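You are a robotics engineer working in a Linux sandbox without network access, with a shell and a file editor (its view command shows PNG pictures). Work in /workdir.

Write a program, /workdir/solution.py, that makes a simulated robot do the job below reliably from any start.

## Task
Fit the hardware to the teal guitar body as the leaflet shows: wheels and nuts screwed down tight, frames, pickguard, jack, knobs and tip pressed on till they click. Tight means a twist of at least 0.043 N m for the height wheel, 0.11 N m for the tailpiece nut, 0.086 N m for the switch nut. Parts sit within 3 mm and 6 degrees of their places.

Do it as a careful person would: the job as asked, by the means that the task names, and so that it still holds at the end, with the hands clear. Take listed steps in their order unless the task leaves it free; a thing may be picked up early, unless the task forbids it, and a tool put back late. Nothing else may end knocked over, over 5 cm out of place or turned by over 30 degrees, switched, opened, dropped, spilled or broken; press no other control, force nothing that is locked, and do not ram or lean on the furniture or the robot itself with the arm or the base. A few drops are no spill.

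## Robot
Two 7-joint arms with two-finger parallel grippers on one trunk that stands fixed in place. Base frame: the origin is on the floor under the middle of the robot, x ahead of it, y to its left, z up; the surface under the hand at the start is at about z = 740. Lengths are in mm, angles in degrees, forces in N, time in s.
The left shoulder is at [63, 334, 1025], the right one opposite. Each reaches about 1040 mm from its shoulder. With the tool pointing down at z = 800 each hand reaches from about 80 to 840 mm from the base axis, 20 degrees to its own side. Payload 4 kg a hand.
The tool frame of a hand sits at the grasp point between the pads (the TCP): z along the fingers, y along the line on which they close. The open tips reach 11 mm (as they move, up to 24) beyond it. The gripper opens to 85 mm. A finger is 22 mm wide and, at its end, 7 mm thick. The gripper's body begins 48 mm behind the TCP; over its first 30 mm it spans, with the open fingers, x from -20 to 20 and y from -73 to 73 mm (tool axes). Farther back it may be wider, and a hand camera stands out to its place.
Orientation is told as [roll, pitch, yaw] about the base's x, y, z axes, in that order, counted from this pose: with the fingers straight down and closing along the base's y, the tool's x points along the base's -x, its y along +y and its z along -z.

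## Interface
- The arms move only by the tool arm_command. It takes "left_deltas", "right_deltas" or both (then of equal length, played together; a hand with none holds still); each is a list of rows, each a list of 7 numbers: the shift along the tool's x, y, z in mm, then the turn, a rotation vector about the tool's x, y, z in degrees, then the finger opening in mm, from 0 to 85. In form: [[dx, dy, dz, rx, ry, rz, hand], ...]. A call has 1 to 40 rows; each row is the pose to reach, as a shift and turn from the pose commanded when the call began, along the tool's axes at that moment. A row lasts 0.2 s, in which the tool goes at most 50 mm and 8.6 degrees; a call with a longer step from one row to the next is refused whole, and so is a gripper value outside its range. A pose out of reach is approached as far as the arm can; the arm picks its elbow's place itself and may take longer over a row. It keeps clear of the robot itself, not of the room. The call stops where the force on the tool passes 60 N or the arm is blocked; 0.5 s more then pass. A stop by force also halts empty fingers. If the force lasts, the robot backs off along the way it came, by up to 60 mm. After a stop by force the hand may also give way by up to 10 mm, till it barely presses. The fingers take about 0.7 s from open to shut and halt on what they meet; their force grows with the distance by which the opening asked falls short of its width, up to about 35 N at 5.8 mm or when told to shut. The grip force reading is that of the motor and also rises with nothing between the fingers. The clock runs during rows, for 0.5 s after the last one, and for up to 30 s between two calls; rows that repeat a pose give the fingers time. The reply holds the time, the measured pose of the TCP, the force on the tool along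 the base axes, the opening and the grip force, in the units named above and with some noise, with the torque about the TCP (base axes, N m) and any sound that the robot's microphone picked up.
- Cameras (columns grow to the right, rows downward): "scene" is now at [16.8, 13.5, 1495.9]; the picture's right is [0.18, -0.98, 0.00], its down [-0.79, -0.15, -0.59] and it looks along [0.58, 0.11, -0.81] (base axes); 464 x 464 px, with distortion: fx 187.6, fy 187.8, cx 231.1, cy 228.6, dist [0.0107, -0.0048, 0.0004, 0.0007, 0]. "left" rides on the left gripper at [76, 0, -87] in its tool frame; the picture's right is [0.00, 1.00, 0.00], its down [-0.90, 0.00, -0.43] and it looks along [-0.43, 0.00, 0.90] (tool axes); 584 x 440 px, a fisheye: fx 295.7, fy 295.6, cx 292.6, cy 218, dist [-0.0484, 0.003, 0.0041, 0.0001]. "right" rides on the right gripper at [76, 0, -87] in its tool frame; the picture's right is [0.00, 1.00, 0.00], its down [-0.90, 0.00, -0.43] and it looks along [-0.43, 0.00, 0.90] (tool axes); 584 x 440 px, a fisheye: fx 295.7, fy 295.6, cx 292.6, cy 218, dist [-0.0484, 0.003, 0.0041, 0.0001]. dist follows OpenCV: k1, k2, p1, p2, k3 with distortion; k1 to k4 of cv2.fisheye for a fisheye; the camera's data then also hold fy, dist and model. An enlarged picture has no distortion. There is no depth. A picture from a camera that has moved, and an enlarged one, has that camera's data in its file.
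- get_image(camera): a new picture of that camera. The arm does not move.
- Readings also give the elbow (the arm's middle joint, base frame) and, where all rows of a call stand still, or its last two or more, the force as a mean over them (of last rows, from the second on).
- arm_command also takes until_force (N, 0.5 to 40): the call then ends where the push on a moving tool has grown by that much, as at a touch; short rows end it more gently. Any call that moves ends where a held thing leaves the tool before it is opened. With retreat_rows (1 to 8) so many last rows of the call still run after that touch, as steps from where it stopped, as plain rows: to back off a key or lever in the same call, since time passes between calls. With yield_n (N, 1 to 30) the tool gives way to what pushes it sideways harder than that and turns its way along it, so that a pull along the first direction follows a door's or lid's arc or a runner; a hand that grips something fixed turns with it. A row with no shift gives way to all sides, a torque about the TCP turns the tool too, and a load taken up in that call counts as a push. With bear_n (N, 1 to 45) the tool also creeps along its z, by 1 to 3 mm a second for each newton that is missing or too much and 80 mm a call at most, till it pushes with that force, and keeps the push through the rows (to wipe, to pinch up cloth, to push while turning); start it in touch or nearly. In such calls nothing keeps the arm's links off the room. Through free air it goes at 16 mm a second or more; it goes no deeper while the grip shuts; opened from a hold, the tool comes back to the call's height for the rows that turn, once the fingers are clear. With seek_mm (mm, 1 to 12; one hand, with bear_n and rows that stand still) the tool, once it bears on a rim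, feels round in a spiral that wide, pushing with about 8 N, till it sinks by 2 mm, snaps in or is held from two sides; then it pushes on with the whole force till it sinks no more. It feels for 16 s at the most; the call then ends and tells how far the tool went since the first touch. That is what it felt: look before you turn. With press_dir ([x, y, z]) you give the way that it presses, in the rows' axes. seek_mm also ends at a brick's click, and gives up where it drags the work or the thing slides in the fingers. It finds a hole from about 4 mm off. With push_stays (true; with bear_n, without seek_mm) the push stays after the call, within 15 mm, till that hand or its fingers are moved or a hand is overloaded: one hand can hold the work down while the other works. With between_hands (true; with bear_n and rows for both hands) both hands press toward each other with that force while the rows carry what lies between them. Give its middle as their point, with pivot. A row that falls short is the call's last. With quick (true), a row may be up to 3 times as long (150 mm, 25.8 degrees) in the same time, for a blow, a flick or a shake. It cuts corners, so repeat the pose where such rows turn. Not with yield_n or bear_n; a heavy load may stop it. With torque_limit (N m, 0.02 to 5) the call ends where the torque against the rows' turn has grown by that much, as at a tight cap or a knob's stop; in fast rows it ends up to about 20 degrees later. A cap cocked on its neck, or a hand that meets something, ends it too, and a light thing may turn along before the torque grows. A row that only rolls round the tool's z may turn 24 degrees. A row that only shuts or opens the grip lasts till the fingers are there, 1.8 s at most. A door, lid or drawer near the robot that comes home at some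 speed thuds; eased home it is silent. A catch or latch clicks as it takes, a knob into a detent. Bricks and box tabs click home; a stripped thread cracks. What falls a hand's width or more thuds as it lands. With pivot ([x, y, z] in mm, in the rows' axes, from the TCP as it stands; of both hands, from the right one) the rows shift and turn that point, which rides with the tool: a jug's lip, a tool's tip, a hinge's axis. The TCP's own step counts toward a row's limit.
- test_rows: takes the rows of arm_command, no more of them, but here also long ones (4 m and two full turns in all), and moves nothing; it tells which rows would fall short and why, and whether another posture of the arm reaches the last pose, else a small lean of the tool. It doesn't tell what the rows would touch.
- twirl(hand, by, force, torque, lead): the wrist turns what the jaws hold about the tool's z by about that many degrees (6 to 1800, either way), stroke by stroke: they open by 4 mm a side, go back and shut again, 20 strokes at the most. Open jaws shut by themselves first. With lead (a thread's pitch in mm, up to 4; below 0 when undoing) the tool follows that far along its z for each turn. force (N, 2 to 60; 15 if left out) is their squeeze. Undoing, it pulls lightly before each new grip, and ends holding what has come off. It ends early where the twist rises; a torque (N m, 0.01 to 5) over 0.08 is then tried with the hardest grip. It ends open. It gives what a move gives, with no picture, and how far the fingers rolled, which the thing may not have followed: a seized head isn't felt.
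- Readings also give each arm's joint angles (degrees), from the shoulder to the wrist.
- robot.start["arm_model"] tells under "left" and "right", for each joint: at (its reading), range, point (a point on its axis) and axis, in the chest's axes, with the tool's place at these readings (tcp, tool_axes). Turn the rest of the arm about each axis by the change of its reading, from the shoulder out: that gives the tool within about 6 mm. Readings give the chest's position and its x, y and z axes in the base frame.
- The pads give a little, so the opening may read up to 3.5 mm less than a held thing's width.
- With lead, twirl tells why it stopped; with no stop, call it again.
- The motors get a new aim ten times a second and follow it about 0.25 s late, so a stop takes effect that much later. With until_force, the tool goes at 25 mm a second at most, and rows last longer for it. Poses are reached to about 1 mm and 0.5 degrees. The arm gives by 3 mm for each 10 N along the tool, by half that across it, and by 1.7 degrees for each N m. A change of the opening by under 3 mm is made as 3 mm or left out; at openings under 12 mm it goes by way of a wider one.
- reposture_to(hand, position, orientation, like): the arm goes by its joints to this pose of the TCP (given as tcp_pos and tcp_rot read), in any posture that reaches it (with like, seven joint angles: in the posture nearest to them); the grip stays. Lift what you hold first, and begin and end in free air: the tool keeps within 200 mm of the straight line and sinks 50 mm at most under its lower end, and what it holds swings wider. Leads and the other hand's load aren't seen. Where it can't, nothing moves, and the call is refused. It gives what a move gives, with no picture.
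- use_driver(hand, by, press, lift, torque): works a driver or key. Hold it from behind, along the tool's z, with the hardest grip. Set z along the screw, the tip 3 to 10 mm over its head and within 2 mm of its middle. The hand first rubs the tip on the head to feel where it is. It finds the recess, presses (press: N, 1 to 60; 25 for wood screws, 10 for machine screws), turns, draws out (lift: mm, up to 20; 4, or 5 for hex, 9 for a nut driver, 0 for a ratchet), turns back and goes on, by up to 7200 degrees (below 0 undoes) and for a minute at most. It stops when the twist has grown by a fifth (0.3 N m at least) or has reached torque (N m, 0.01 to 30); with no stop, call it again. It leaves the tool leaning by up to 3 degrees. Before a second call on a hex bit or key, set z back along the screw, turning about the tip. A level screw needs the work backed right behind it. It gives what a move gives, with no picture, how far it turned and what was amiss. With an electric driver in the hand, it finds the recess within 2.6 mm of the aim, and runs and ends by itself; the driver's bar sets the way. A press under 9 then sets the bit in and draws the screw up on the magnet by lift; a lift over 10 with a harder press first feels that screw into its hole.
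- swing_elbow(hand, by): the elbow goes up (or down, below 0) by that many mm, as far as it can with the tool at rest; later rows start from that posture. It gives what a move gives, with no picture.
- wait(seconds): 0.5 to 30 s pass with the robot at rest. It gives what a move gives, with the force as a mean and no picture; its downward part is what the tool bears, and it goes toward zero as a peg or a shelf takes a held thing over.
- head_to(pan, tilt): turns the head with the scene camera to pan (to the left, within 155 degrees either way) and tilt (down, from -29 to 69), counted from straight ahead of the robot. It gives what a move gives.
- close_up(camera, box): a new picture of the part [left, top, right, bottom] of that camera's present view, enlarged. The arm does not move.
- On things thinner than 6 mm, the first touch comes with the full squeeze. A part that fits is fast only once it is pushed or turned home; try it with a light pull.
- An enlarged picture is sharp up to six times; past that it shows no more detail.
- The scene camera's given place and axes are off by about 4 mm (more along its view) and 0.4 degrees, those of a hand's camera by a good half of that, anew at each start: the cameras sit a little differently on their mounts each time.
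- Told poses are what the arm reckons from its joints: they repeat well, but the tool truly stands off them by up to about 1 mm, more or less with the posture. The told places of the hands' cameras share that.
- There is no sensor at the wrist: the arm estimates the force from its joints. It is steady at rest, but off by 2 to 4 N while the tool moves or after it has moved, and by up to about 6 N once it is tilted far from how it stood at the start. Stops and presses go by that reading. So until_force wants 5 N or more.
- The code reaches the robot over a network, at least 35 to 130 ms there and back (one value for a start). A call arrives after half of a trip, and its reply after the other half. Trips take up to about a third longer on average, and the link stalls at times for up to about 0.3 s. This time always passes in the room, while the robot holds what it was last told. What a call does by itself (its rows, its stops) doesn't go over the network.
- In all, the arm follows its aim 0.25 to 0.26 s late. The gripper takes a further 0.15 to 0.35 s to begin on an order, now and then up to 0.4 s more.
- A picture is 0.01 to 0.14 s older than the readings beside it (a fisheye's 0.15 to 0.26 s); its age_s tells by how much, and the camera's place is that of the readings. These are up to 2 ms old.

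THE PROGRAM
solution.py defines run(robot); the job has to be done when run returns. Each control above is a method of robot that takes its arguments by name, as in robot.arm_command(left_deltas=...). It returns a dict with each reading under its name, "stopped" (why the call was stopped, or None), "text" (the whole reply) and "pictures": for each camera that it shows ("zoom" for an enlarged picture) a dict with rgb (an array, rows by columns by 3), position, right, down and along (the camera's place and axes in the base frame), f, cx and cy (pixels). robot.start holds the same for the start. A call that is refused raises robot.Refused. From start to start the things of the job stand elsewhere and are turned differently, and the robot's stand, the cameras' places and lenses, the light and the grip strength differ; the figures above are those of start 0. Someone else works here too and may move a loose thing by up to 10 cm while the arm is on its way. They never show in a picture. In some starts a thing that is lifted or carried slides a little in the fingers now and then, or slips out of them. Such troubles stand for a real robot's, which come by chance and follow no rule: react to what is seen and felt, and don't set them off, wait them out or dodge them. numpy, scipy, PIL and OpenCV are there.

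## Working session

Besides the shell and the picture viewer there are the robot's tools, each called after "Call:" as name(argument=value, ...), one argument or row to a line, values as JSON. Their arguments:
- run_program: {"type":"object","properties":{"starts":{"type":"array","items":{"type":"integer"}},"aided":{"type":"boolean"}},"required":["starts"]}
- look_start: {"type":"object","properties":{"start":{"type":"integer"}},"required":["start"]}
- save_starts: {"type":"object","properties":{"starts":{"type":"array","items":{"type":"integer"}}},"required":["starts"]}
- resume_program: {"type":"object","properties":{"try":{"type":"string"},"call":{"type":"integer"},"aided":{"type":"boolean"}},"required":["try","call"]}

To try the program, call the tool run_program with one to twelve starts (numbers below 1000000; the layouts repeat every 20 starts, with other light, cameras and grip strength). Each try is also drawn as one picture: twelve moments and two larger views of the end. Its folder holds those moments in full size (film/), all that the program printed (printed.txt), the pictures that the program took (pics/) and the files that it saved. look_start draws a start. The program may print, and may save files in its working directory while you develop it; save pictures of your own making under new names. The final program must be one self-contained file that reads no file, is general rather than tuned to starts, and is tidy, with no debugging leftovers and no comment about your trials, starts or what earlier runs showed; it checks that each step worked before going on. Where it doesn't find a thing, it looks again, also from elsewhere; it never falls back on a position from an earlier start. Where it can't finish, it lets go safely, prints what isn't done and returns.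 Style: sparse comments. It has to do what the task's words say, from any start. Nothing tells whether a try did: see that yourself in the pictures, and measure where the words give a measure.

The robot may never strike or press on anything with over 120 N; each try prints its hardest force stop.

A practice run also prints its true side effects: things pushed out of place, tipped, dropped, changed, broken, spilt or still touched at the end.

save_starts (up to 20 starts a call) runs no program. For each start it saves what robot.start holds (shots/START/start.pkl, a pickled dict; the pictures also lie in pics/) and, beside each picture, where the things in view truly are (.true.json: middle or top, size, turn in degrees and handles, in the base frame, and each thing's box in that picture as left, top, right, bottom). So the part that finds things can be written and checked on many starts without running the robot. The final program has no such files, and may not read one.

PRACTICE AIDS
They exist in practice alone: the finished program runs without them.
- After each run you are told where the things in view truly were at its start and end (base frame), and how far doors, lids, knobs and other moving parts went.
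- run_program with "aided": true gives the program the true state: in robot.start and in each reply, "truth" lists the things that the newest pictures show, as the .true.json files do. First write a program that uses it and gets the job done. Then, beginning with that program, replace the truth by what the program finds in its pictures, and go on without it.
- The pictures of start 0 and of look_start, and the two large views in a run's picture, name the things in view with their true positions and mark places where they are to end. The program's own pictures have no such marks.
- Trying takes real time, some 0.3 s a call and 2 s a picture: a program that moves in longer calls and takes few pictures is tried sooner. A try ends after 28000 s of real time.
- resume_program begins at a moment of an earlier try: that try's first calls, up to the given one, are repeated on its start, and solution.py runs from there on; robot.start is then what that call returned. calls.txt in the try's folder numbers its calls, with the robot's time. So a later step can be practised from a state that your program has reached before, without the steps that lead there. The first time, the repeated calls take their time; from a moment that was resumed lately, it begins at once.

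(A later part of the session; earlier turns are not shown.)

Call:
run_program(
  starts=[1012,1013,1014,1015,1016,1017,1018,1019,1020,1021,1022,1023],
)

```text
start 1012: the program ran to its end; ended at 1656 s after 785 calls; force stops 0; side effects: none; picture: runs/051_start1012/film.png
truly, at the start (base frame, mm): cream pickup middle [330.0, -315.0, 753.0], turned -153.0 degrees; black pickup middle [526.0, -194.0, 753.0], turned 118.0 degrees; guitar bridge middle [549.0, 412.0, 747.0], turned 13.0 degrees; tailpiece middle [439.0, 479.0, 748.0], turned 80.0 degrees; control plate middle [617.0, 499.0, 753.0], turned -89.0 degrees; switch ring middle [613.0, -342.0, 753.0], turned -121.0 degrees; pickup frame middle [785.0, -227.0, 744.0], turned 31.0 degrees; pickup frame middle [457.0, -291.0, 744.0], turned 0.0 degrees; height wheel middle [398.0, 381.0, 744.0], turned -70.0 degrees; tailpiece nut middle [344.0, 408.0, 747.0], turned 123.0 degrees; height wheel middle [348.0, 608.0, 744.0], turned -79.0 degrees; tailpiece nut middle [309.0, 657.0, 747.0], turned 164.0 degrees; gold dome knob middle [527.0, 534.0, 749.0], turned 77.0 degrees; gold dome knob middle [411.0, 556.0, 749.0], turned -33.0 degrees; gold dome knob middle [680.0, 555.0, 749.0], turned -88.0 degrees; gold dome knob middle [445.0, 407.0, 749.0], turned -131.0 degrees
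truly, at the end (base frame, mm): cream pickup middle [499.0, 82.0, 788.0], turned -90.0 degrees; black pickup middle [498.0, -3.0, 788.0], turned 90.0 degrees; guitar bridge middle [498.0, 133.0, 804.0], turned -90.0 degrees; tailpiece middle [498.0, 183.0, 798.0], turned 90.0 degrees; control plate middle [395.0, 208.0, 788.0], turned 90.0 degrees; switch ring middle [586.0, -15.0, 788.0], turned -77.0 degrees; pickup frame middle [498.0, -4.0, 791.0], turned 90.0 degrees; pickup frame middle [498.0, 82.0, 791.0], turned 90.0 degrees; tailpiece nut middle [539.0, 182.0, 803.0], turned 2.0 degrees; tailpiece nut middle [457.0, 182.0, 803.0], turned 73.0 degrees; gold dome knob middle [395.0, 186.0, 799.0], turned 17.0 degrees; gold dome knob middle [395.0, 142.0, 799.0], turned -110.0 degrees; gold dome knob middle [395.0, 274.0, 799.0], turned -122.0 degrees; gold dome knob middle [395.0, 230.0, 799.0], turned -161.0 degrees; switch nut middle [586.0, -15.0, 793.0], turned -54.0 degrees; switch tip middle [586.0, -14.0, 810.0], turned -32.0 degrees
Setback: the tailpiece nut slipped from the fingers.
Setback: the fingers did not close on the jack.
All the hardware is fitted.

start 1013: the program ran to its end; ended at 1636 s after 791 calls; force stops 0; side effects: none; picture: runs/051_start1013/film.png
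truly, at the start (base frame, mm): cream pickup middle [399.0, -397.0, 753.0], turned -82.0 degrees; black pickup middle [379.0, -266.0, 753.0], turned -172.0 degrees; guitar bridge middle [544.0, 562.0, 747.0], turned -160.0 degrees; tailpiece middle [547.0, 367.0, 748.0], turned -146.0 degrees; control plate middle [659.0, 457.0, 753.0], turned -77.0 degrees; switch ring middle [654.0, -373.0, 753.0], turned -117.0 degrees; pickup frame middle [593.0, -225.0, 744.0], turned -96.0 degrees; pickup frame middle [475.0, -300.0, 744.0], turned 102.0 degrees; height wheel middle [727.0, 359.0, 744.0], turned 72.0 degrees; tailpiece nut middle [395.0, 619.0, 747.0], turned -79.0 degrees; height wheel middle [837.0, 446.0, 744.0], turned 173.0 degrees; tailpiece nut middle [478.0, 339.0, 747.0], turned -20.0 degrees; gold dome knob middle [493.0, 582.0, 749.0], turned -42.0 degrees; gold dome knob middle [536.0, 468.0, 749.0], turned -156.0 degrees; gold dome knob middle [363.0, 187.0, 749.0], turned 11.0 degrees; gold dome knob middle [415.0, 509.0, 749.0], turned 53.0 degrees
truly, at the end (base frame, mm): cream pickup middle [548.0, 32.0, 788.0], turned -90.0 degrees; black pickup middle [548.0, -54.0, 788.0], turned -89.0 degrees; guitar bridge middle [548.0, 83.0, 804.0], turned 90.0 degrees; tailpiece middle [549.0, 132.0, 798.0], turned -90.0 degrees; control plate middle [445.0, 158.0, 788.0], turned 90.0 degrees; switch ring middle [636.0, -65.0, 788.0], turned -90.0 degrees; pickup frame middle [548.0, -54.0, 791.0], turned -90.0 degrees; pickup frame middle [548.0, 32.0, 791.0], turned 90.0 degrees; height wheel middle [511.0, 82.0, 793.0], turned 27.0 degrees; tailpiece nut middle [589.0, 132.0, 803.0], turned -161.0 degrees; height wheel middle [585.0, 82.0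, 793.0], turned 143.0 degrees; tailpiece nut middle [507.0, 132.0, 803.0], turned -62.0 degrees; gold dome knob middle [445.0, 136.0, 799.0], turned -103.0 degrees; gold dome knob middle [445.0, 180.0, 799.0], turned 163.0 degrees; gold dome knob middle [445.0, 224.0, 799.0], turned 11.0 degrees; gold dome knob middle [445.0, 92.0, 799.0], turned -6.0 degrees
Setback: the tailpiece nut slipped from the fingers.
Setback: the fingers did not close on the tailpiece nut.
Setback: the tailpiece nut was not where it had been seen.
Setback: the tailpiece nut was not where it had been seen.
All the hardware is fitted.

start 1014: the program ran to its end; ended at 1604 s after 780 calls; force stops 0; side effects: none; picture: runs/051_start1014/film.png
truly, at the start (base frame, mm): cream pickup middle [375.0, -354.0, 753.0], turned -83.0 degrees; black pickup middle [373.0, -428.0, 753.0], turned 171.0 degrees; guitar bridge middle [370.0, 338.0, 747.0], turned -124.0 degrees; tailpiece middle [507.0, 405.0, 748.0], turned -88.0 degrees; control plate middle [640.0, 310.0, 753.0], turned -79.0 degrees; switch ring middle [596.0, -484.0, 753.0], turned -81.0 degrees; pickup frame middle [476.0, -338.0, 744.0], turned -80.0 degrees; pickup frame middle [510.0, -437.0, 744.0], turned -78.0 degrees; height wheel middle [368.0, 247.0, 744.0], turned 37.0 degrees; tailpiece nut middle [725.0, 235.0, 747.0], turned -86.0 degrees; height wheel middle [465.0, 237.0, 744.0], turned 156.0 degrees; tailpiece nut middle [378.0, 410.0, 747.0], turned 74.0 degrees; gold dome knob middle [464.0, 454.0, 749.0], turned 108.0 degrees; gold dome knob middle [314.0, 59.0, 749.0], turned -84.0 degrees; gold dome knob middle [418.0, 447.0, 749.0], turned -69.0 degrees; gold dome knob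 middle [568.0, 353.0, 749.0], turned -171.0 degrees
truly, at the end (base frame, mm): cream pickup middle [498.0, -68.0, 788.0], turned 90.0 degrees; black pickup middle [498.0, -153.0, 788.0], turned -90.0 degrees; guitar bridge middle [498.0, -18.0, 804.0], turned -90.0 degrees; tailpiece middle [498.0, 32.0, 798.0], turned -90.0 degrees; control plate middle [395.0, 58.0, 788.0], turned 90.0 degrees; switch ring middle [586.0, -164.0, 788.0], turned -36.0 degrees; pickup frame middle [498.0, -154.0, 791.0], turned -90.0 degrees; pickup frame middle [498.0, -68.0, 791.0], turned -90.0 degrees; height wheel middle [535.0, -18.0, 793.0], turned -8.0 degrees; tailpiece nut middle [457.0, 32.0, 803.0], turned -134.0 degrees; height wheel middle [461.0, -18.0, 793.0], turned 137.0 degrees; tailpiece nut middle [539.0, 32.0, 803.0], turned 11.0 degrees; gold dome knob middle [395.0, 36.0, 799.0], turned 49.0 degrees; gold dome knob middle [395.0, 124.0, 799.0], turned -70.0 degrees; gold dome knob middle [395.0, -8.0, 799.0], turned -139.0 degrees; gold dome knob middle [395.0, 80.0, 799.0], turned 147.0 degrees
Setback: the fingers did not close on the jack.
All the hardware is fitted.

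start 1015: the program ran to its end; ended at 1713 s after 816 calls; force stops 0; side effects: none; picture: runs/051_start1015/film.png
truly, at the start (base frame, mm): cream pickup middle [438.0, -481.0, 753.0], turned -125.0 degrees; black pickup middle [447.0, -352.0, 753.0], turned -70.0 degrees; guitar bridge middle [373.0, 251.0, 747.0], turned -26.0 degrees; tailpiece middle [484.0, 316.0, 748.0], turned 163.0 degrees; control plate middle [697.0, 327.0, 753.0], turned -85.0 degrees; switch ring middle [689.0, -494.0, 753.0], turned -104.0 degrees; pickup frame middle [556.0, -418.0, 744.0], turned -87.0 degrees; pickup frame middle [841.0, -321.0, 744.0], turned 6.0 degrees; height wheel middle [543.0, 501.0, 744.0], turned 136.0 degrees; tailpiece nut middle [397.0, 388.0, 747.0], turned 82.0 degrees; height wheel middle [564.0, 246.0, 744.0], turned -138.0 degrees; tailpiece nut middle [583.0, 295.0, 747.0], turned -7.0 degrees; gold dome knob middle [362.0, 143.0, 749.0], turned 128.0 degrees; gold dome knob middle [490.0, 231.0, 749.0], turned -129.0 degrees; gold dome knob middle [493.0, 402.0, 749.0], turned -174.0 degrees; gold dome knob middle [421.0, 326.0, 749.0], turned -67.0 degrees
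truly, at the end (base frame, mm): cream pickup middle [548.0, -67.0, 788.0], turned -90.0 degrees; black pickup middle [548.0, -154.0, 788.0], turned -90.0 degrees; guitar bridge middle [548.0, -18.0, 804.0], turned -90.0 degrees; tailpiece middle [549.0, 32.0, 798.0], turned 90.0 degrees; control plate middle [445.0, 58.0, 788.0], turned 90.0 degrees; switch ring middle [637.0, -165.0, 788.0], turned -71.0 degrees; pickup frame middle [548.0, -68.0, 791.0], turned -90.0 degrees; pickup frame middle [548.0, -154.0, 791.0], turned 90.0 degrees; height wheel middle [511.0, -18.0, 793.0], turned 75.0 degrees; tailpiece nut middle [507.0, 32.0, 803.0], turned 24.0 degrees; height wheel middle [585.0, -18.0, 793.0], turned -168.0 degrees; tailpiece nut middle [589.0, 32.0, 803.0], turned 131.0 degrees; gold dome knob middle [445.0, 80.0, 799.0], turned 128.0 degrees; gold dome knob middle [445.0, 36.0, 799.0], turned -160.0 degrees; gold dome knob middle [445.0, 124.0, 799.0], turned 58.0 degrees; gold dome knob middle [445.0, -8.0, 799.0], turned -112.0 degrees
Setback: the tailpiece nut slipped from the fingers.
Setback: the pickup slipped from the fingers.
Setback: the knob slipped from the fingers.
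All the hardware is fitted.

start 1016: the program ran to its end; ended at 1541 s after 727 calls; force stops 0; side effects: none; picture: runs/051_start1016/film.png
truly, at the start (base frame, mm): cream pickup middle [456.0, -258.0, 753.0], turned 122.0 degrees; black pickup middle [436.0, -350.0, 753.0], turned -157.0 degrees; guitar bridge middle [411.0, 385.0, 747.0], turned 68.0 degrees; tailpiece middle [555.0, 541.0, 748.0], turned -94.0 degrees; control plate middle [647.0, 435.0, 753.0], turned -89.0 degrees; switch ring middle [759.0, -375.0, 753.0], turned -82.0 degrees; pickup frame middle [553.0, -230.0, 744.0], turned -93.0 degrees; pickup frame middle [543.0, -352.0, 744.0], turned 93.0 degrees; height wheel middle [460.0, 336.0, 744.0], turned 80.0 degrees; tailpiece nut middle [802.0, 345.0, 747.0], turned -38.0 degrees; height wheel middle [738.0, 368.0, 744.0], turned 16.0 degrees; tailpiece nut middle [694.0, 331.0, 747.0], turned -168.0 degrees; gold dome knob middle [742.0, 156.0, 749.0], turned 10.0 degrees; gold dome knob middle [541.0, 327.0, 749.0], turned 165.0 degrees; gold dome knob middle [446.0, 531.0, 749.0], turned -105.0 degrees; gold dome knob middle [591.0, 466.0, 749.0], turned -112.0 degrees
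truly, at the end (base frame, mm): cream pickup middle [548.0, 32.0, 788.0], turned 90.0 degrees; black pickup middle [548.0, -53.0, 788.0], turned -90.0 degrees; guitar bridge middle [547.0, 82.0, 804.0], turned 90.0 degrees; tailpiece middle [548.0, 132.0, 798.0], turned -90.0 degrees; control plate middle [444.0, 158.0, 788.0], turned 90.0 degrees; switch ring middle [636.0, -65.0, 788.0], turned -52.0 degrees; pickup frame middle [548.0, -54.0, 791.0], turned -90.0 degrees; pickup frame middle [548.0, 32.0, 791.0], turned 90.0 degrees; height wheel middle [511.0, 82.0, 793.0], turned 50.0 degrees; tailpiece nut middle [589.0, 132.0, 803.0], turned -40.0 degrees; height wheel middle [585.0, 82.0, 793.0], turned -14.0 degrees; tailpiece nut middle [507.0, 132.0, 803.0], turned 146.0 degrees; gold dome knob middle [445.0, 224.0, 799.0], turned 85.0 degrees; gold dome knob middle [445.0, 180.0, 799.0], turned 135.0 degrees; gold dome knob middle [445.0, 92.0, 799.0], turned -165.0 degrees; gold dome knob middle [445.0, 136.0, 799.0], turned -157.0 degrees
All the hardware is fitted.

start 1017: the program ran to its end; ended at 1691 s after 822 calls; force stops 0; side effects: none; picture: runs/051_start1017/film.png
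truly, at the start (base frame, mm): cream pickup middle [746.0, -368.0, 753.0], turned -92.0 degrees; black pickup middle [405.0, -289.0, 753.0], turned 155.0 degrees; guitar bridge middle [508.0, 407.0, 747.0], turned -40.0 degrees; tailpiece middle [714.0, 370.0, 748.0], turned -27.0 degrees; control plate middle [630.0, 359.0, 753.0], turned -86.0 degrees; switch ring middle [694.0, -437.0, 753.0], turned -120.0 degrees; pickup frame middle [527.0, -284.0, 744.0], turned -81.0 degrees; pickup frame middle [508.0, -364.0, 744.0], turned -91.0 degrees; height wheel middle [331.0, 281.0, 744.0], turned 90.0 degrees; tailpiece nut middle [403.0, 418.0, 747.0], turned -17.0 degrees; height wheel middle [464.0, 339.0, 744.0], turned -102.0 degrees; tailpiece nut middle [361.0, 464.0, 747.0], turned 133.0 degrees; gold dome knob middle [445.0, 473.0, 749.0], turned -49.0 degrees; gold dome knob middle [299.0, 239.0, 749.0], turned -85.0 degrees; gold dome knob middle [563.0, 283.0, 749.0], turned -65.0 degrees; gold dome knob middle [441.0, 297.0, 749.0], turned -58.0 degrees
truly, at the end (base frame, mm): cream pickup middle [498.0, -18.0, 788.0], turned -90.0 degrees; black pickup middle [498.0, -104.0, 788.0], turned 91.0 degrees; guitar bridge middle [498.0, 31.0, 804.0], turned -90.0 degrees; tailpiece middle [498.0, 82.0, 798.0], turned -90.0 degrees; control plate middle [395.0, 108.0, 788.0], turned 90.0 degrees; switch ring middle [586.0, -115.0, 788.0], turned -85.0 degrees; pickup frame middle [498.0, -104.0, 791.0], turned -89.0 degrees; pickup frame middle [498.0, -18.0, 791.0], turned -90.0 degrees; height wheel middle [535.0, 32.0, 793.0], turned 60.0 degrees; tailpiece nut middle [539.0, 82.0, 803.0], turned -77.0 degrees; height wheel middle [461.0, 32.0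, 793.0], turned -146.0 degrees; tailpiece nut middle [457.0, 82.0, 803.0], turned 59.0 degrees; gold dome knob middle [395.0, 41.0, 799.0], turned -114.0 degrees; gold dome knob middle [395.0, 129.0, 799.0], turned -85.0 degrees; gold dome knob middle [395.0, 173.0, 799.0], turned -108.0 degrees; gold dome knob middle [395.0, 85.0, 799.0], turned -88.0 degrees
Setback: the pickguard slipped from the fingers.
Setback: the knob slipped from the fingers.
Setback: the knob was not where it had been seen.
All the hardware is fitted.

start 1018: the program ran to its end; ended at 1650 s after 800 calls; force stops 0; side effects: none; picture: runs/051_start1018/film.png
truly, at the start (base frame, mm): cream pickup middle [388.0, -283.0, 753.0], turned 159.0 degrees; black pickup middle [467.0, -299.0, 753.0], turned 93.0 degrees; guitar bridge middle [424.0, 329.0, 747.0], turned -167.0 degrees; tailpiece middle [490.0, 392.0, 748.0], turned 10.0 degrees; control plate middle [669.0, 346.0, 753.0], turned -90.0 degrees; switch ring middle [547.0, -426.0, 753.0], turned -63.0 degrees; pickup frame middle [605.0, -312.0, 744.0], turned -91.0 degrees; pickup frame middle [852.0, -366.0, 744.0], turned -84.0 degrees; height wheel middle [396.0, 440.0, 744.0], turned -134.0 degrees; tailpiece nut middle [380.0, 326.0, 747.0], turned -113.0 degrees; height wheel middle [616.0, 334.0, 744.0], turned -132.0 degrees; tailpiece nut middle [723.0, 310.0, 747.0], turned 14.0 degrees; gold dome knob middle [575.0, 307.0, 749.0], turned 160.0 degrees; gold dome knob middle [417.0, 534.0, 749.0], turned 59.0 degrees; gold dome knob middle [465.0, 545.0, 749.0], turned -20.0 degrees; gold dome knob middle [460.0, 480.0, 749.0], turned 13.0 degrees
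truly, at the end (base frame, mm): cream pickup middle [548.0, -18.0, 788.0], turned 90.0 degrees; black pickup middle [548.0, -104.0, 788.0], turned 90.0 degrees; guitar bridge middle [549.0, 32.0, 804.0], turned 90.0 degrees; tailpiece middle [548.0, 82.0, 798.0], turned -90.0 degrees; control plate middle [445.0, 108.0, 788.0], turned 90.0 degrees; switch ring middle [636.0, -114.0, 788.0], turned -32.0 degrees; pickup frame middle [548.0, -18.0, 791.0], turned -90.0 degrees; pickup frame middle [548.0, -104.0, 791.0], turned -90.0 degrees; height wheel middle [585.0, 32.0, 793.0], turned 166.0 degrees; tailpiece nut middle [589.0, 82.0, 803.0], turned -169.0 degrees; height wheel middle [511.0, 32.0, 793.0], turned -177.0 degrees; tailpiece nut middle [507.0, 82.0, 803.0], turned -45.0 degrees; gold dome knob middle [445.0, 173.0, 799.0], turned 130.0 degrees; gold dome knob middle [445.0, 41.0, 799.0], turned -15.0 degrees; gold dome knob middle [445.0, 85.0, 799.0], turned -79.0 degrees; gold dome knob middle [445.0, 129.0, 799.0], turned -45.0 degrees
Setback: the control plate slipped from the fingers.
All the hardware is fitted.

start 1019: the program ran to its end; ended at 1597 s after 767 calls; force stops 0; side effects: none; picture: runs/051_start1019/film.png
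truly, at the start (base frame, mm): cream pickup middle [409.0, -125.0, 753.0], turned 111.0 degrees; black pickup middle [453.0, -228.0, 753.0], turned 118.0 degrees; guitar bridge middle [494.0, 461.0, 747.0], turned 2.0 degrees; tailpiece middle [546.0, 448.0, 748.0], turned -180.0 degrees; control plate middle [650.0, 541.0, 753.0], turned -89.0 degrees; switch ring middle [635.0, -291.0, 753.0], turned -64.0 degrees; pickup frame middle [579.0, -121.0, 744.0], turned 51.0 degrees; pickup frame middle [758.0, -263.0, 744.0], turned -154.0 degrees; height wheel middle [507.0, 568.0, 744.0], turned -137.0 degrees; tailpiece nut middle [545.0, 629.0, 747.0], turned -1.0 degrees; height wheel middle [707.0, 445.0, 744.0], turned 110.0 degrees; tailpiece nut middle [619.0, 424.0, 747.0], turned -20.0 degrees; gold dome knob middle [465.0, 572.0, 749.0], turned 141.0 degrees; gold dome knob middle [389.0, 462.0, 749.0], turned 15.0 degrees; gold dome knob middle [456.0, 638.0, 749.0], turned -61.0 degrees; gold dome knob middle [455.0, 506.0, 749.0], turned -152.0 degrees
truly, at the end (base frame, mm): cream pickup middle [548.0, 132.0, 788.0], turned 90.0 degrees; black pickup middle [548.0, 45.0, 788.0], turned 90.0 degrees; guitar bridge middle [548.0, 182.0, 804.0], turned -90.0 degrees; tailpiece middle [549.0, 232.0, 798.0], turned 90.0 degrees; control plate middle [445.0, 257.0, 788.0], turned -90.0 degrees; switch ring middle [636.0, 35.0, 788.0], turned -34.0 degrees; pickup frame middle [548.0, 132.0, 791.0], turned 90.0 degrees; pickup frame middle [548.0, 46.0, 791.0], turned -90.0 degrees; height wheel middle [511.0, 182.0, 793.0], turned 178.0 degrees; tailpiece nut middle [507.0, 232.0, 803.0], turned -60.0 degrees; height wheel middle [585.0, 182.0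, 793.0], turned 80.0 degrees; tailpiece nut middle [589.0, 232.0, 803.0], turned -80.0 degrees; gold dome knob middle [445.0, 236.0, 799.0], turned 93.0 degrees; gold dome knob middle [445.0, 324.0, 799.0], turned -15.0 degrees; gold dome knob middle [445.0, 192.0, 799.0], turned -121.0 degrees; gold dome knob middle [445.0, 280.0, 799.0], turned 178.0 degrees
All the hardware is fitted.

start 1020: the program ran to its end; ended at 1655 s after 774 calls; force stops 0; side effects: none; picture: runs/051_start1020/film.png
truly, at the start (base frame, mm): cream pickup middle [462.0, -229.0, 753.0], turned -96.0 degrees; black pickup middle [444.0, -316.0, 753.0], turned -84.0 degrees; guitar bridge middle [613.0, 358.0, 747.0], turned -91.0 degrees; tailpiece middle [621.0, 493.0, 748.0], turned 108.0 degrees; control plate middle [723.0, 450.0, 753.0], turned -79.0 degrees; switch ring middle [721.0, -400.0, 753.0], turned -97.0 degrees; pickup frame middle [642.0, -227.0, 744.0], turned -104.0 degrees; pickup frame middle [647.0, -310.0, 744.0], turned -99.0 degrees; height wheel middle [505.0, 376.0, 744.0], turned 58.0 degrees; tailpiece nut middle [435.0, 623.0, 747.0], turned -80.0 degrees; height wheel middle [765.0, 323.0, 744.0], turned 90.0 degrees; tailpiece nut middle [576.0, 557.0, 747.0], turned -78.0 degrees; gold dome knob middle [441.0, 389.0, 749.0], turned 102.0 degrees; gold dome knob middle [491.0, 487.0, 749.0], turned 94.0 degrees; gold dome knob middle [527.0, 561.0, 749.0], turned 73.0 degrees; gold dome knob middle [541.0, 327.0, 749.0], turned 147.0 degrees
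truly, at the end (base frame, mm): cream pickup middle [598.0, 32.0, 788.0], turned -90.0 degrees; black pickup middle [598.0, -54.0, 788.0], turned -90.0 degrees; guitar bridge middle [598.0, 82.0, 804.0], turned -90.0 degrees; tailpiece middle [599.0, 132.0, 798.0], turned 90.0 degrees; control plate middle [495.0, 158.0, 788.0], turned -90.0 degrees; switch ring middle [686.0, -65.0, 788.0], turned -87.0 degrees; pickup frame middle [598.0, -54.0, 791.0], turned -90.0 degrees; pickup frame middle [598.0, 32.0, 791.0], turned -90.0 degrees; height wheel middle [561.0, 82.0, 793.0], turned 13.0 degrees; tailpiece nut middle [557.0, 132.0, 803.0], turned -156.0 degrees; height wheel middle [635.0, 82.0, 793.0], turned 59.0 degrees; tailpiece nut middle [639.0, 132.0, 803.0], turned -136.0 degrees; gold dome knob middle [495.0, 180.0, 799.0], turned 72.0 degrees; gold dome knob middle [495.0, 136.0, 799.0], turned 48.0 degrees; gold dome knob middle [495.0, 92.0, 799.0], turned 13.0 degrees; gold dome knob middle [495.0, 224.0, 799.0], turned 131.0 degrees
All the hardware is fitted.

start 1021: the program ran to its end; ended at 1613 s after 768 calls; force stops 0; side effects: none; picture: runs/051_start1021/film.png
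truly, at the start (base frame, mm): cream pickup middle [382.0, -163.0, 753.0], turned 17.0 degrees; black pickup middle [422.0, -289.0, 753.0], turned 85.0 degrees; guitar bridge middle [398.0, 530.0, 747.0], turned 119.0 degrees; tailpiece middle [569.0, 462.0, 748.0], turned -4.0 degrees; control plate middle [641.0, 501.0, 753.0], turned -105.0 degrees; switch ring middle [765.0, -245.0, 753.0], turned -127.0 degrees; pickup frame middle [858.0, -148.0, 744.0], turned -109.0 degrees; pickup frame middle [553.0, -182.0, 744.0], turned -117.0 degrees; height wheel middle [384.0, 383.0, 744.0], turned -93.0 degrees; tailpiece nut middle [450.0, 612.0, 747.0], turned 21.0 degrees; height wheel middle [526.0, 458.0, 744.0], turned 136.0 degrees; tailpiece nut middle [446.0, 417.0, 747.0], turned -5.0 degrees; gold dome knob middle [352.0, 143.0, 749.0], turned 48.0 degrees; gold dome knob middle [738.0, 539.0, 749.0], turned -1.0 degrees; gold dome knob middle [508.0, 373.0, 749.0], turned -39.0 degrees; gold dome knob middle [496.0, 530.0, 749.0], turned -70.0 degrees
truly, at the end (base frame, mm): cream pickup middle [548.0, 81.0, 788.0], turned 90.0 degrees; black pickup middle [549.0, -4.0, 788.0], turned 90.0 degrees; guitar bridge middle [548.0, 132.0, 804.0], turned 89.0 degrees; tailpiece middle [549.0, 182.0, 798.0], turned -90.0 degrees; control plate middle [445.0, 208.0, 788.0], turned 90.0 degrees; switch ring middle [636.0, -15.0, 788.0], turned -101.0 degrees; pickup frame middle [548.0, -4.0, 791.0], turned -90.0 degrees; pickup frame middle [548.0, 82.0, 791.0], turned -90.0 degrees; height wheel middle [585.0, 132.0, 793.0], turned -122.0 degrees; tailpiece nut middle [507.0, 182.0, 803.0], turned -51.0 degrees; height wheel middle [511.0, 132.0,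 793.0], turned 90.0 degrees; tailpiece nut middle [589.0, 182.0, 803.0], turned -44.0 degrees; gold dome knob middle [445.0, 273.0, 799.0], turned 63.0 degrees; gold dome knob middle [445.0, 229.0, 799.0], turned -47.0 degrees; gold dome knob middle [445.0, 185.0, 799.0], turned -69.0 degrees; gold dome knob middle [445.0, 141.0, 799.0], turned -131.0 degrees
Setback: the fingers did not close on the tailpiece nut.
All the hardware is fitted.

start 1022: the program ran to its end; ended at 1530 s after 741 calls; force stops 0; side effects: none; picture: runs/051_start1022/film.png
truly, at the start (base frame, mm): cream pickup middle [394.0, -153.0, 753.0], turned 103.0 degrees; black pickup middle [314.0, -163.0, 753.0], turned 163.0 degrees; guitar bridge middle [427.0, 664.0, 747.0], turned 69.0 degrees; tailpiece middle [454.0, 434.0, 748.0], turned -89.0 degrees; control plate middle [623.0, 504.0, 753.0], turned -79.0 degrees; switch ring middle [652.0, -286.0, 753.0], turned -58.0 degrees; pickup frame middle [542.0, -153.0, 744.0], turned 168.0 degrees; pickup frame middle [502.0, -285.0, 744.0], turned -168.0 degrees; height wheel middle [388.0, 532.0, 744.0], turned 175.0 degrees; tailpiece nut middle [826.0, 481.0, 747.0], turned -49.0 degrees; height wheel middle [332.0, 560.0, 744.0], turned -41.0 degrees; tailpiece nut middle [343.0, 495.0, 747.0], turned -35.0 degrees; gold dome knob middle [556.0, 632.0, 749.0], turned 133.0 degrees; gold dome knob middle [307.0, 333.0, 749.0], turned -11.0 degrees; gold dome knob middle [422.0, 479.0, 749.0], turned 112.0 degrees; gold dome knob middle [484.0, 593.0, 749.0], turned 31.0 degrees
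truly, at the end (base frame, mm): cream pickup middle [498.0, 132.0, 788.0], turned 90.0 degrees; black pickup middle [497.0, 47.0, 788.0], turned 90.0 degrees; guitar bridge middle [498.0, 182.0, 804.0], turned 90.0 degrees; tailpiece middle [498.0, 232.0, 798.0], turned -90.0 degrees; control plate middle [395.0, 257.0, 788.0], turned -90.0 degrees; switch ring middle [586.0, 35.0, 788.0], turned -29.0 degrees; pickup frame middle [498.0, 46.0, 791.0], turned 90.0 degrees; pickup frame middle [498.0, 132.0, 791.0], turned -90.0 degrees; height wheel middle [461.0, 182.0, 793.0], turned 116.0 degrees; tailpiece nut middle [539.0, 232.0, 803.0], turned -81.0 degrees; height wheel middle [535.0, 182.0, 793.0], turned -100.0 degrees; tailpiece nut middle [457.0, 232.0, 803.0], turned -98.0 degrees; gold dome knob middle [395.0, 280.0, 799.0], turned 88.0 degrees; gold dome knob middle [395.0, 324.0, 799.0], turned -10.0 degrees; gold dome knob middle [395.0, 236.0, 799.0], turned 67.0 degrees; gold dome knob middle [395.0, 192.0, 799.0], turned -29.0 degrees
All the hardware is fitted.

start 1023: the program ran to its end; ended at 1624 s after 783 calls; force stops 0; side effects: none; picture: runs/051_start1023/film.png
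truly, at the start (base frame, mm): cream pickup middle [480.0, -395.0, 753.0], turned 135.0 degrees; black pickup middle [337.0, -293.0, 753.0], turned 63.0 degrees; guitar bridge middle [374.0, 490.0, 747.0], turned 69.0 degrees; tailpiece middle [419.0, 352.0, 748.0], turned 79.0 degrees; control plate middle [581.0, 397.0, 753.0], turned -93.0 degrees; switch ring middle [560.0, -381.0, 753.0], turned -78.0 degrees; pickup frame middle [461.0, -233.0, 744.0], turned -78.0 degrees; pickup frame middle [445.0, -315.0, 744.0], turned -96.0 degrees; height wheel middle [315.0, 572.0, 744.0], turned -128.0 degrees; tailpiece nut middle [514.0, 595.0, 747.0], turned -146.0 degrees; height wheel middle [258.0, 483.0, 744.0], turned -81.0 degrees; tailpiece nut middle [512.0, 341.0, 747.0], turned 155.0 degrees; gold dome knob middle [295.0, 333.0, 749.0], turned 122.0 degrees; gold dome knob middle [482.0, 539.0, 749.0], turned 152.0 degrees; gold dome knob middle [293.0, 619.0, 749.0], turned 76.0 degrees; gold dome knob middle [515.0, 424.0, 749.0], turned 103.0 degrees
truly, at the end (base frame, mm): cream pickup middle [448.0, 33.0, 788.0], turned 90.0 degrees; black pickup middle [448.0, -53.0, 788.0], turned 90.0 degrees; guitar bridge middle [448.0, 82.0, 804.0], turned 90.0 degrees; tailpiece middle [449.0, 132.0, 798.0], turned 90.0 degrees; control plate middle [345.0, 158.0, 788.0], turned 90.0 degrees; switch ring middle [536.0, -64.0, 788.0], turned -34.0 degrees; pickup frame middle [448.0, -54.0, 791.0], turned -90.0 degrees; pickup frame middle [448.0, 32.0, 791.0], turned -90.0 degrees; height wheel middle [411.0, 82.0, 793.0], turned 147.0 degrees; tailpiece nut middle [407.0, 132.0, 803.0], turned 121.0 degrees; height wheel middle [485.0, 82.0, 793.0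], turned -140.0 degrees; tailpiece nut middle [489.0, 132.0, 803.0], turned 107.0 degrees; gold dome knob middle [345.0, 180.0, 799.0], turned 149.0 degrees; gold dome knob middle [345.0, 92.0, 799.0], turned 91.0 degrees; gold dome knob middle [345.0, 224.0, 799.0], turned 61.0 degrees; gold dome knob middle [345.0, 136.0, 799.0], turned 58.0 degrees
Setback: the knob slipped from the fingers.
All the hardware is fitted.
```

```bash
cd /workdir && cat dev/ends.py && python3 dev/ends.py 051
```

```text
# ends.py RUN : last head view of the body and last hand close-up of each try
import glob,json,sys,cv2,numpy as np
ims=[]
for d in sorted(glob.glob(f'/workdir/runs/{sys.argv[1]}*')):
    fs=sorted(glob.glob(d+'/pics/*_zoom.json'),key=lambda f:int(f.split('/')[-1].split('_')[0]))
    J=[(f,json.load(open(f))) for f in fs]; H=[f for f,j in J if j['position'][2]>1400]
    im=cv2.imread(H[-1][:-4]+'png'); b,g,r=np.log(im.astype(float)+14).transpose(2,0,1)
    n,lab,st,c=cv2.connectedComponentsWithStats(np.uint8((g-r>.3)&(g-b>-.15))); x,y,w,h,_=st[1+np.argmax(st[1:,4])]
    a=cv2.resize(cv2.getRectSubPix(im,(int(w*1.1),int(w*1.1*.75)),(float(x+w/2),float(y+h/2))),(380,285),interpolation=cv2.INTER_CUBIC)
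    z=cv2.resize(cv2.imread(fs[-1][:-4]+'png'),(285,285))[:,45:-45]
    t=np.hstack([a,z]); cv2.putText(t,d.split('start')[1],(4,18),0,.6,(0,255,255),2); ims.append(t); print(d.split('start')[1],len(H),end='; ')
ims+=[ims[0]*0]*(-len(ims)%3)
cv2.imwrite('/workdir/pics/t.png',np.vstack([np.hstack(ims[i:i+3]) for i in range(0,len(ims),3)]))
1012 25; 1013 24; 1014 24; 1015 21; 1016 23; 1017 24; 1018 24; 1019 23; 1020 23; 1021 24; 1022 23; 1023 21; 
```

View /workdir/pics/t.png

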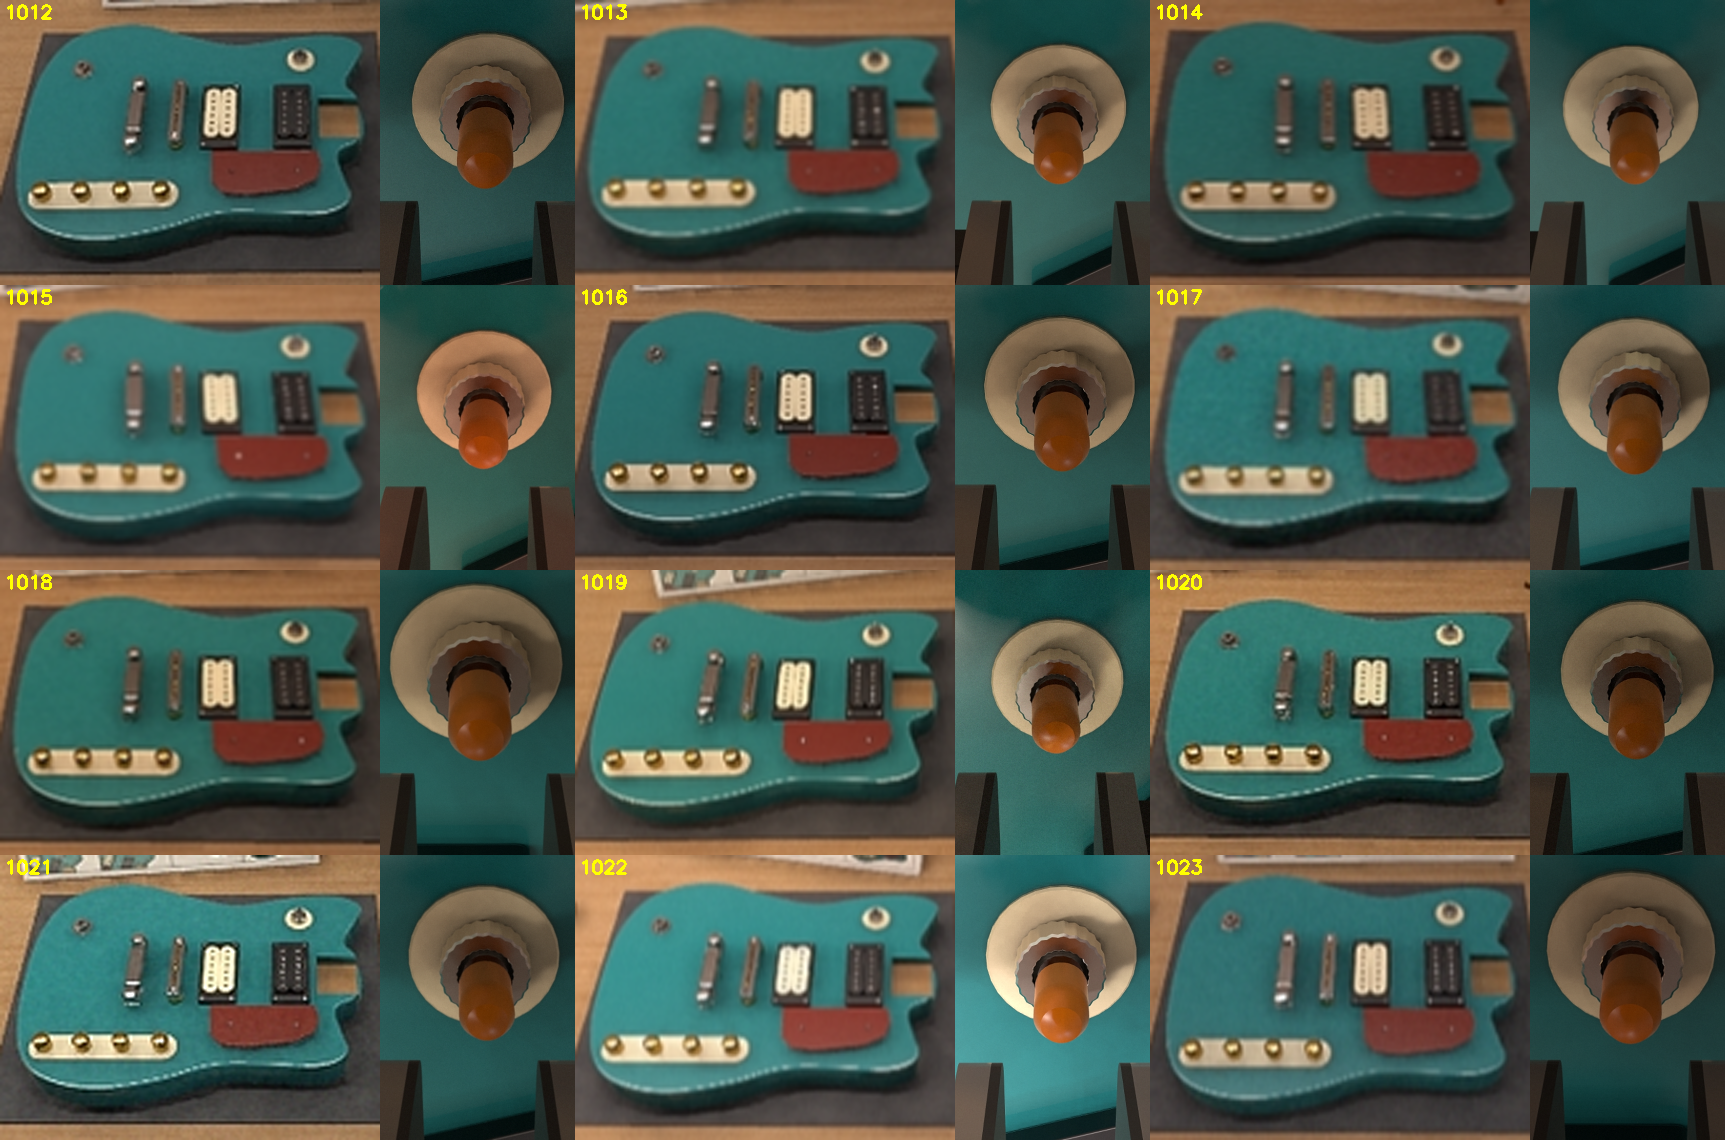

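```bash
cd /workdir; ls runs/051_start1014 | head; head -c 1500 runs/051_start1014/calls.txt; echo; cat dev/th.py; cat dev/vw.py
```

```text
calls.txt
film
film.png
pics
printed.txt
solution.py
1 4.8 s arm_command
2 9.4 s arm_command
3 11.0 s arm_command
4 15.8 s arm_command
5 20.4 s arm_command
6 22.0 s arm_command
7 23.2 s head_to
8 23.4 s get_image
9 23.5 s close_up
10 23.9 s get_image
11 24.1 s close_up
12 24.5 s get_image
13 24.7 s close_up
14 30.1 s arm_command
15 31.2 s wait
16 31.3 s close_up
17 31.4 s close_up
18 37.3 s arm_command
19 42.5 s arm_command
20 43.6 s wait
21 43.7 s close_up
22 43.8 s close_up
23 47.6 s arm_command
24 48.7 s wait
25 48.8 s get_image
26 51.9 s arm_command
27 53.0 s wait
28 53.1 s get_image
29 57.6 s arm_command
30 58.7 s wait
31 58.9 s get_image
32 59.8 s close_up
33 60.0 s close_up
34 61.1 s close_up
35 61.3 s close_up
36 61.9 s close_up
37 62.1 s close_up
38 62.7 s close_up
39 62.9 s close_up
40 63.1 s close_up
41 63.7 s close_up
42 63.9 s close_up
43 64.4 s close_up
44 64.6 s close_up
45 64.9 s close_up
46 65.1 s close_up
47 67.9 s arm_command
48 69.0 s wait
49 69.1 s get_image
50 70.1 s close_up
51 71.2 s close_up
52 72.2 s close_up
53 72.3 s close_up
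54 73.0 s close_up
55 73.6 s close_up
56 73.8 s close_up
57 74.0 s close_up
58 77.2 s arm_command
59 78.3 s wait
60 78.4 s get_image
61 79.4 s close_up
62 80.1 s close_up
63 80.3 s close_up
64 80.9 s close_up
65 84.5 s arm_command
66 85.6 s wait
67 85.7 s get_image
68 86.5 s close_up
69 86.7 s close_up
70 87.2 s close_up
71 87.3 s close_up
72 87.8 s close_up
73 88.3 s close_up
74 88.5 s close_up
75 88.7 s close_up
76 94.1 s arm_command
77 99.3 s arm_command
78 100.4 s wait
79 10
# th.py RUN: grips of thin parts off their stands
import re,glob,sys
for d in sorted(glob.glob(f'/workdir/runs/{sys.argv[1]}*')):
    L=open(d+'/log.txt').read().split('\n'); out=[]
    for i,l in enumerate(L):
        if 'EXAM' in l: ex=l
        if re.search(r' 2r w0 >',l) and 'until_force=9' in L[i-1] and re.search('-> (switch ring|pickguard|control plate)',ex):
            z=float(re.findall(r'[-\d.]+',ex.split('->')[1])[2])
            if abs(z-752)<.5: continue
            g=lambda l:[float(x) for x in re.findall(r'[-\d.]+',l.split('>')[1])[:12]]
            a,b=g(L[i-1]),g(l)
            out.append(f"{ex.split('-> ')[1].split('[')[0][-4:]}{z:.0f} dz{a[2]-z:.1f}>{b[2]-z:.1f} F{a[8]:.0f}>{b[8]:.0f} t{max(abs(b[3]),abs(b[4])):.0f} w{b[10]:.0f}")
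    print(d[-3:],' | '.join(out[:7]))
# vw.py size run:n[,n..] ... : redraw logged looks
for f in ('p1_vision','p2_models','p3_arm','p4_bench','dbg'): exec(open('/workdir/dev/'+f+'.py').read())
K={k.name:k for k in KINDS}
def looks(r): return {c['n']:c for c in pickle.load(open(f'/workdir/runs/{r}/looks.pkl','rb'))}
def plan_of(c): return Plan(un(c['pic']),*c['args'],[(gripper_shape(c['width']),c['hand'])])
def shape_of(c):
    b=Bench(); b.fitted=[Part(K[n],f) for n,f in c['fitted']]; return b.shape()
if __name__=='__main__':
    ims=[]; size=int(sys.argv[1])
    for a in sys.argv[2:]:
        r,ns=a.split(':'); L=looks(r)
        for n in ns.split(','):
            c=L[min(L,key=lambda k:abs(k-.2-abs(int(n)))+99*(L[k]['tag']=='glance'))]; it=[(K[k].shape if k in K else shape_of(c),f) for k,f in c['fits'][-1:]]
            if c['tag']=='sight_load': it=[(K[c['load'][0]].shape,c['fits'][-1][1]@c['load'][1])]
            if c['tag']=='inspect': it=[]
            if not it and c['tag']=='sight_site': it=[(shape_of(c),c['body'])]
            ims.append(draw(plan_of(c),it if int(n)>0 else [],size,f"{r} {n} {c['tag']}"))
    sheet(ims,min(len(ims),1800//size))
```

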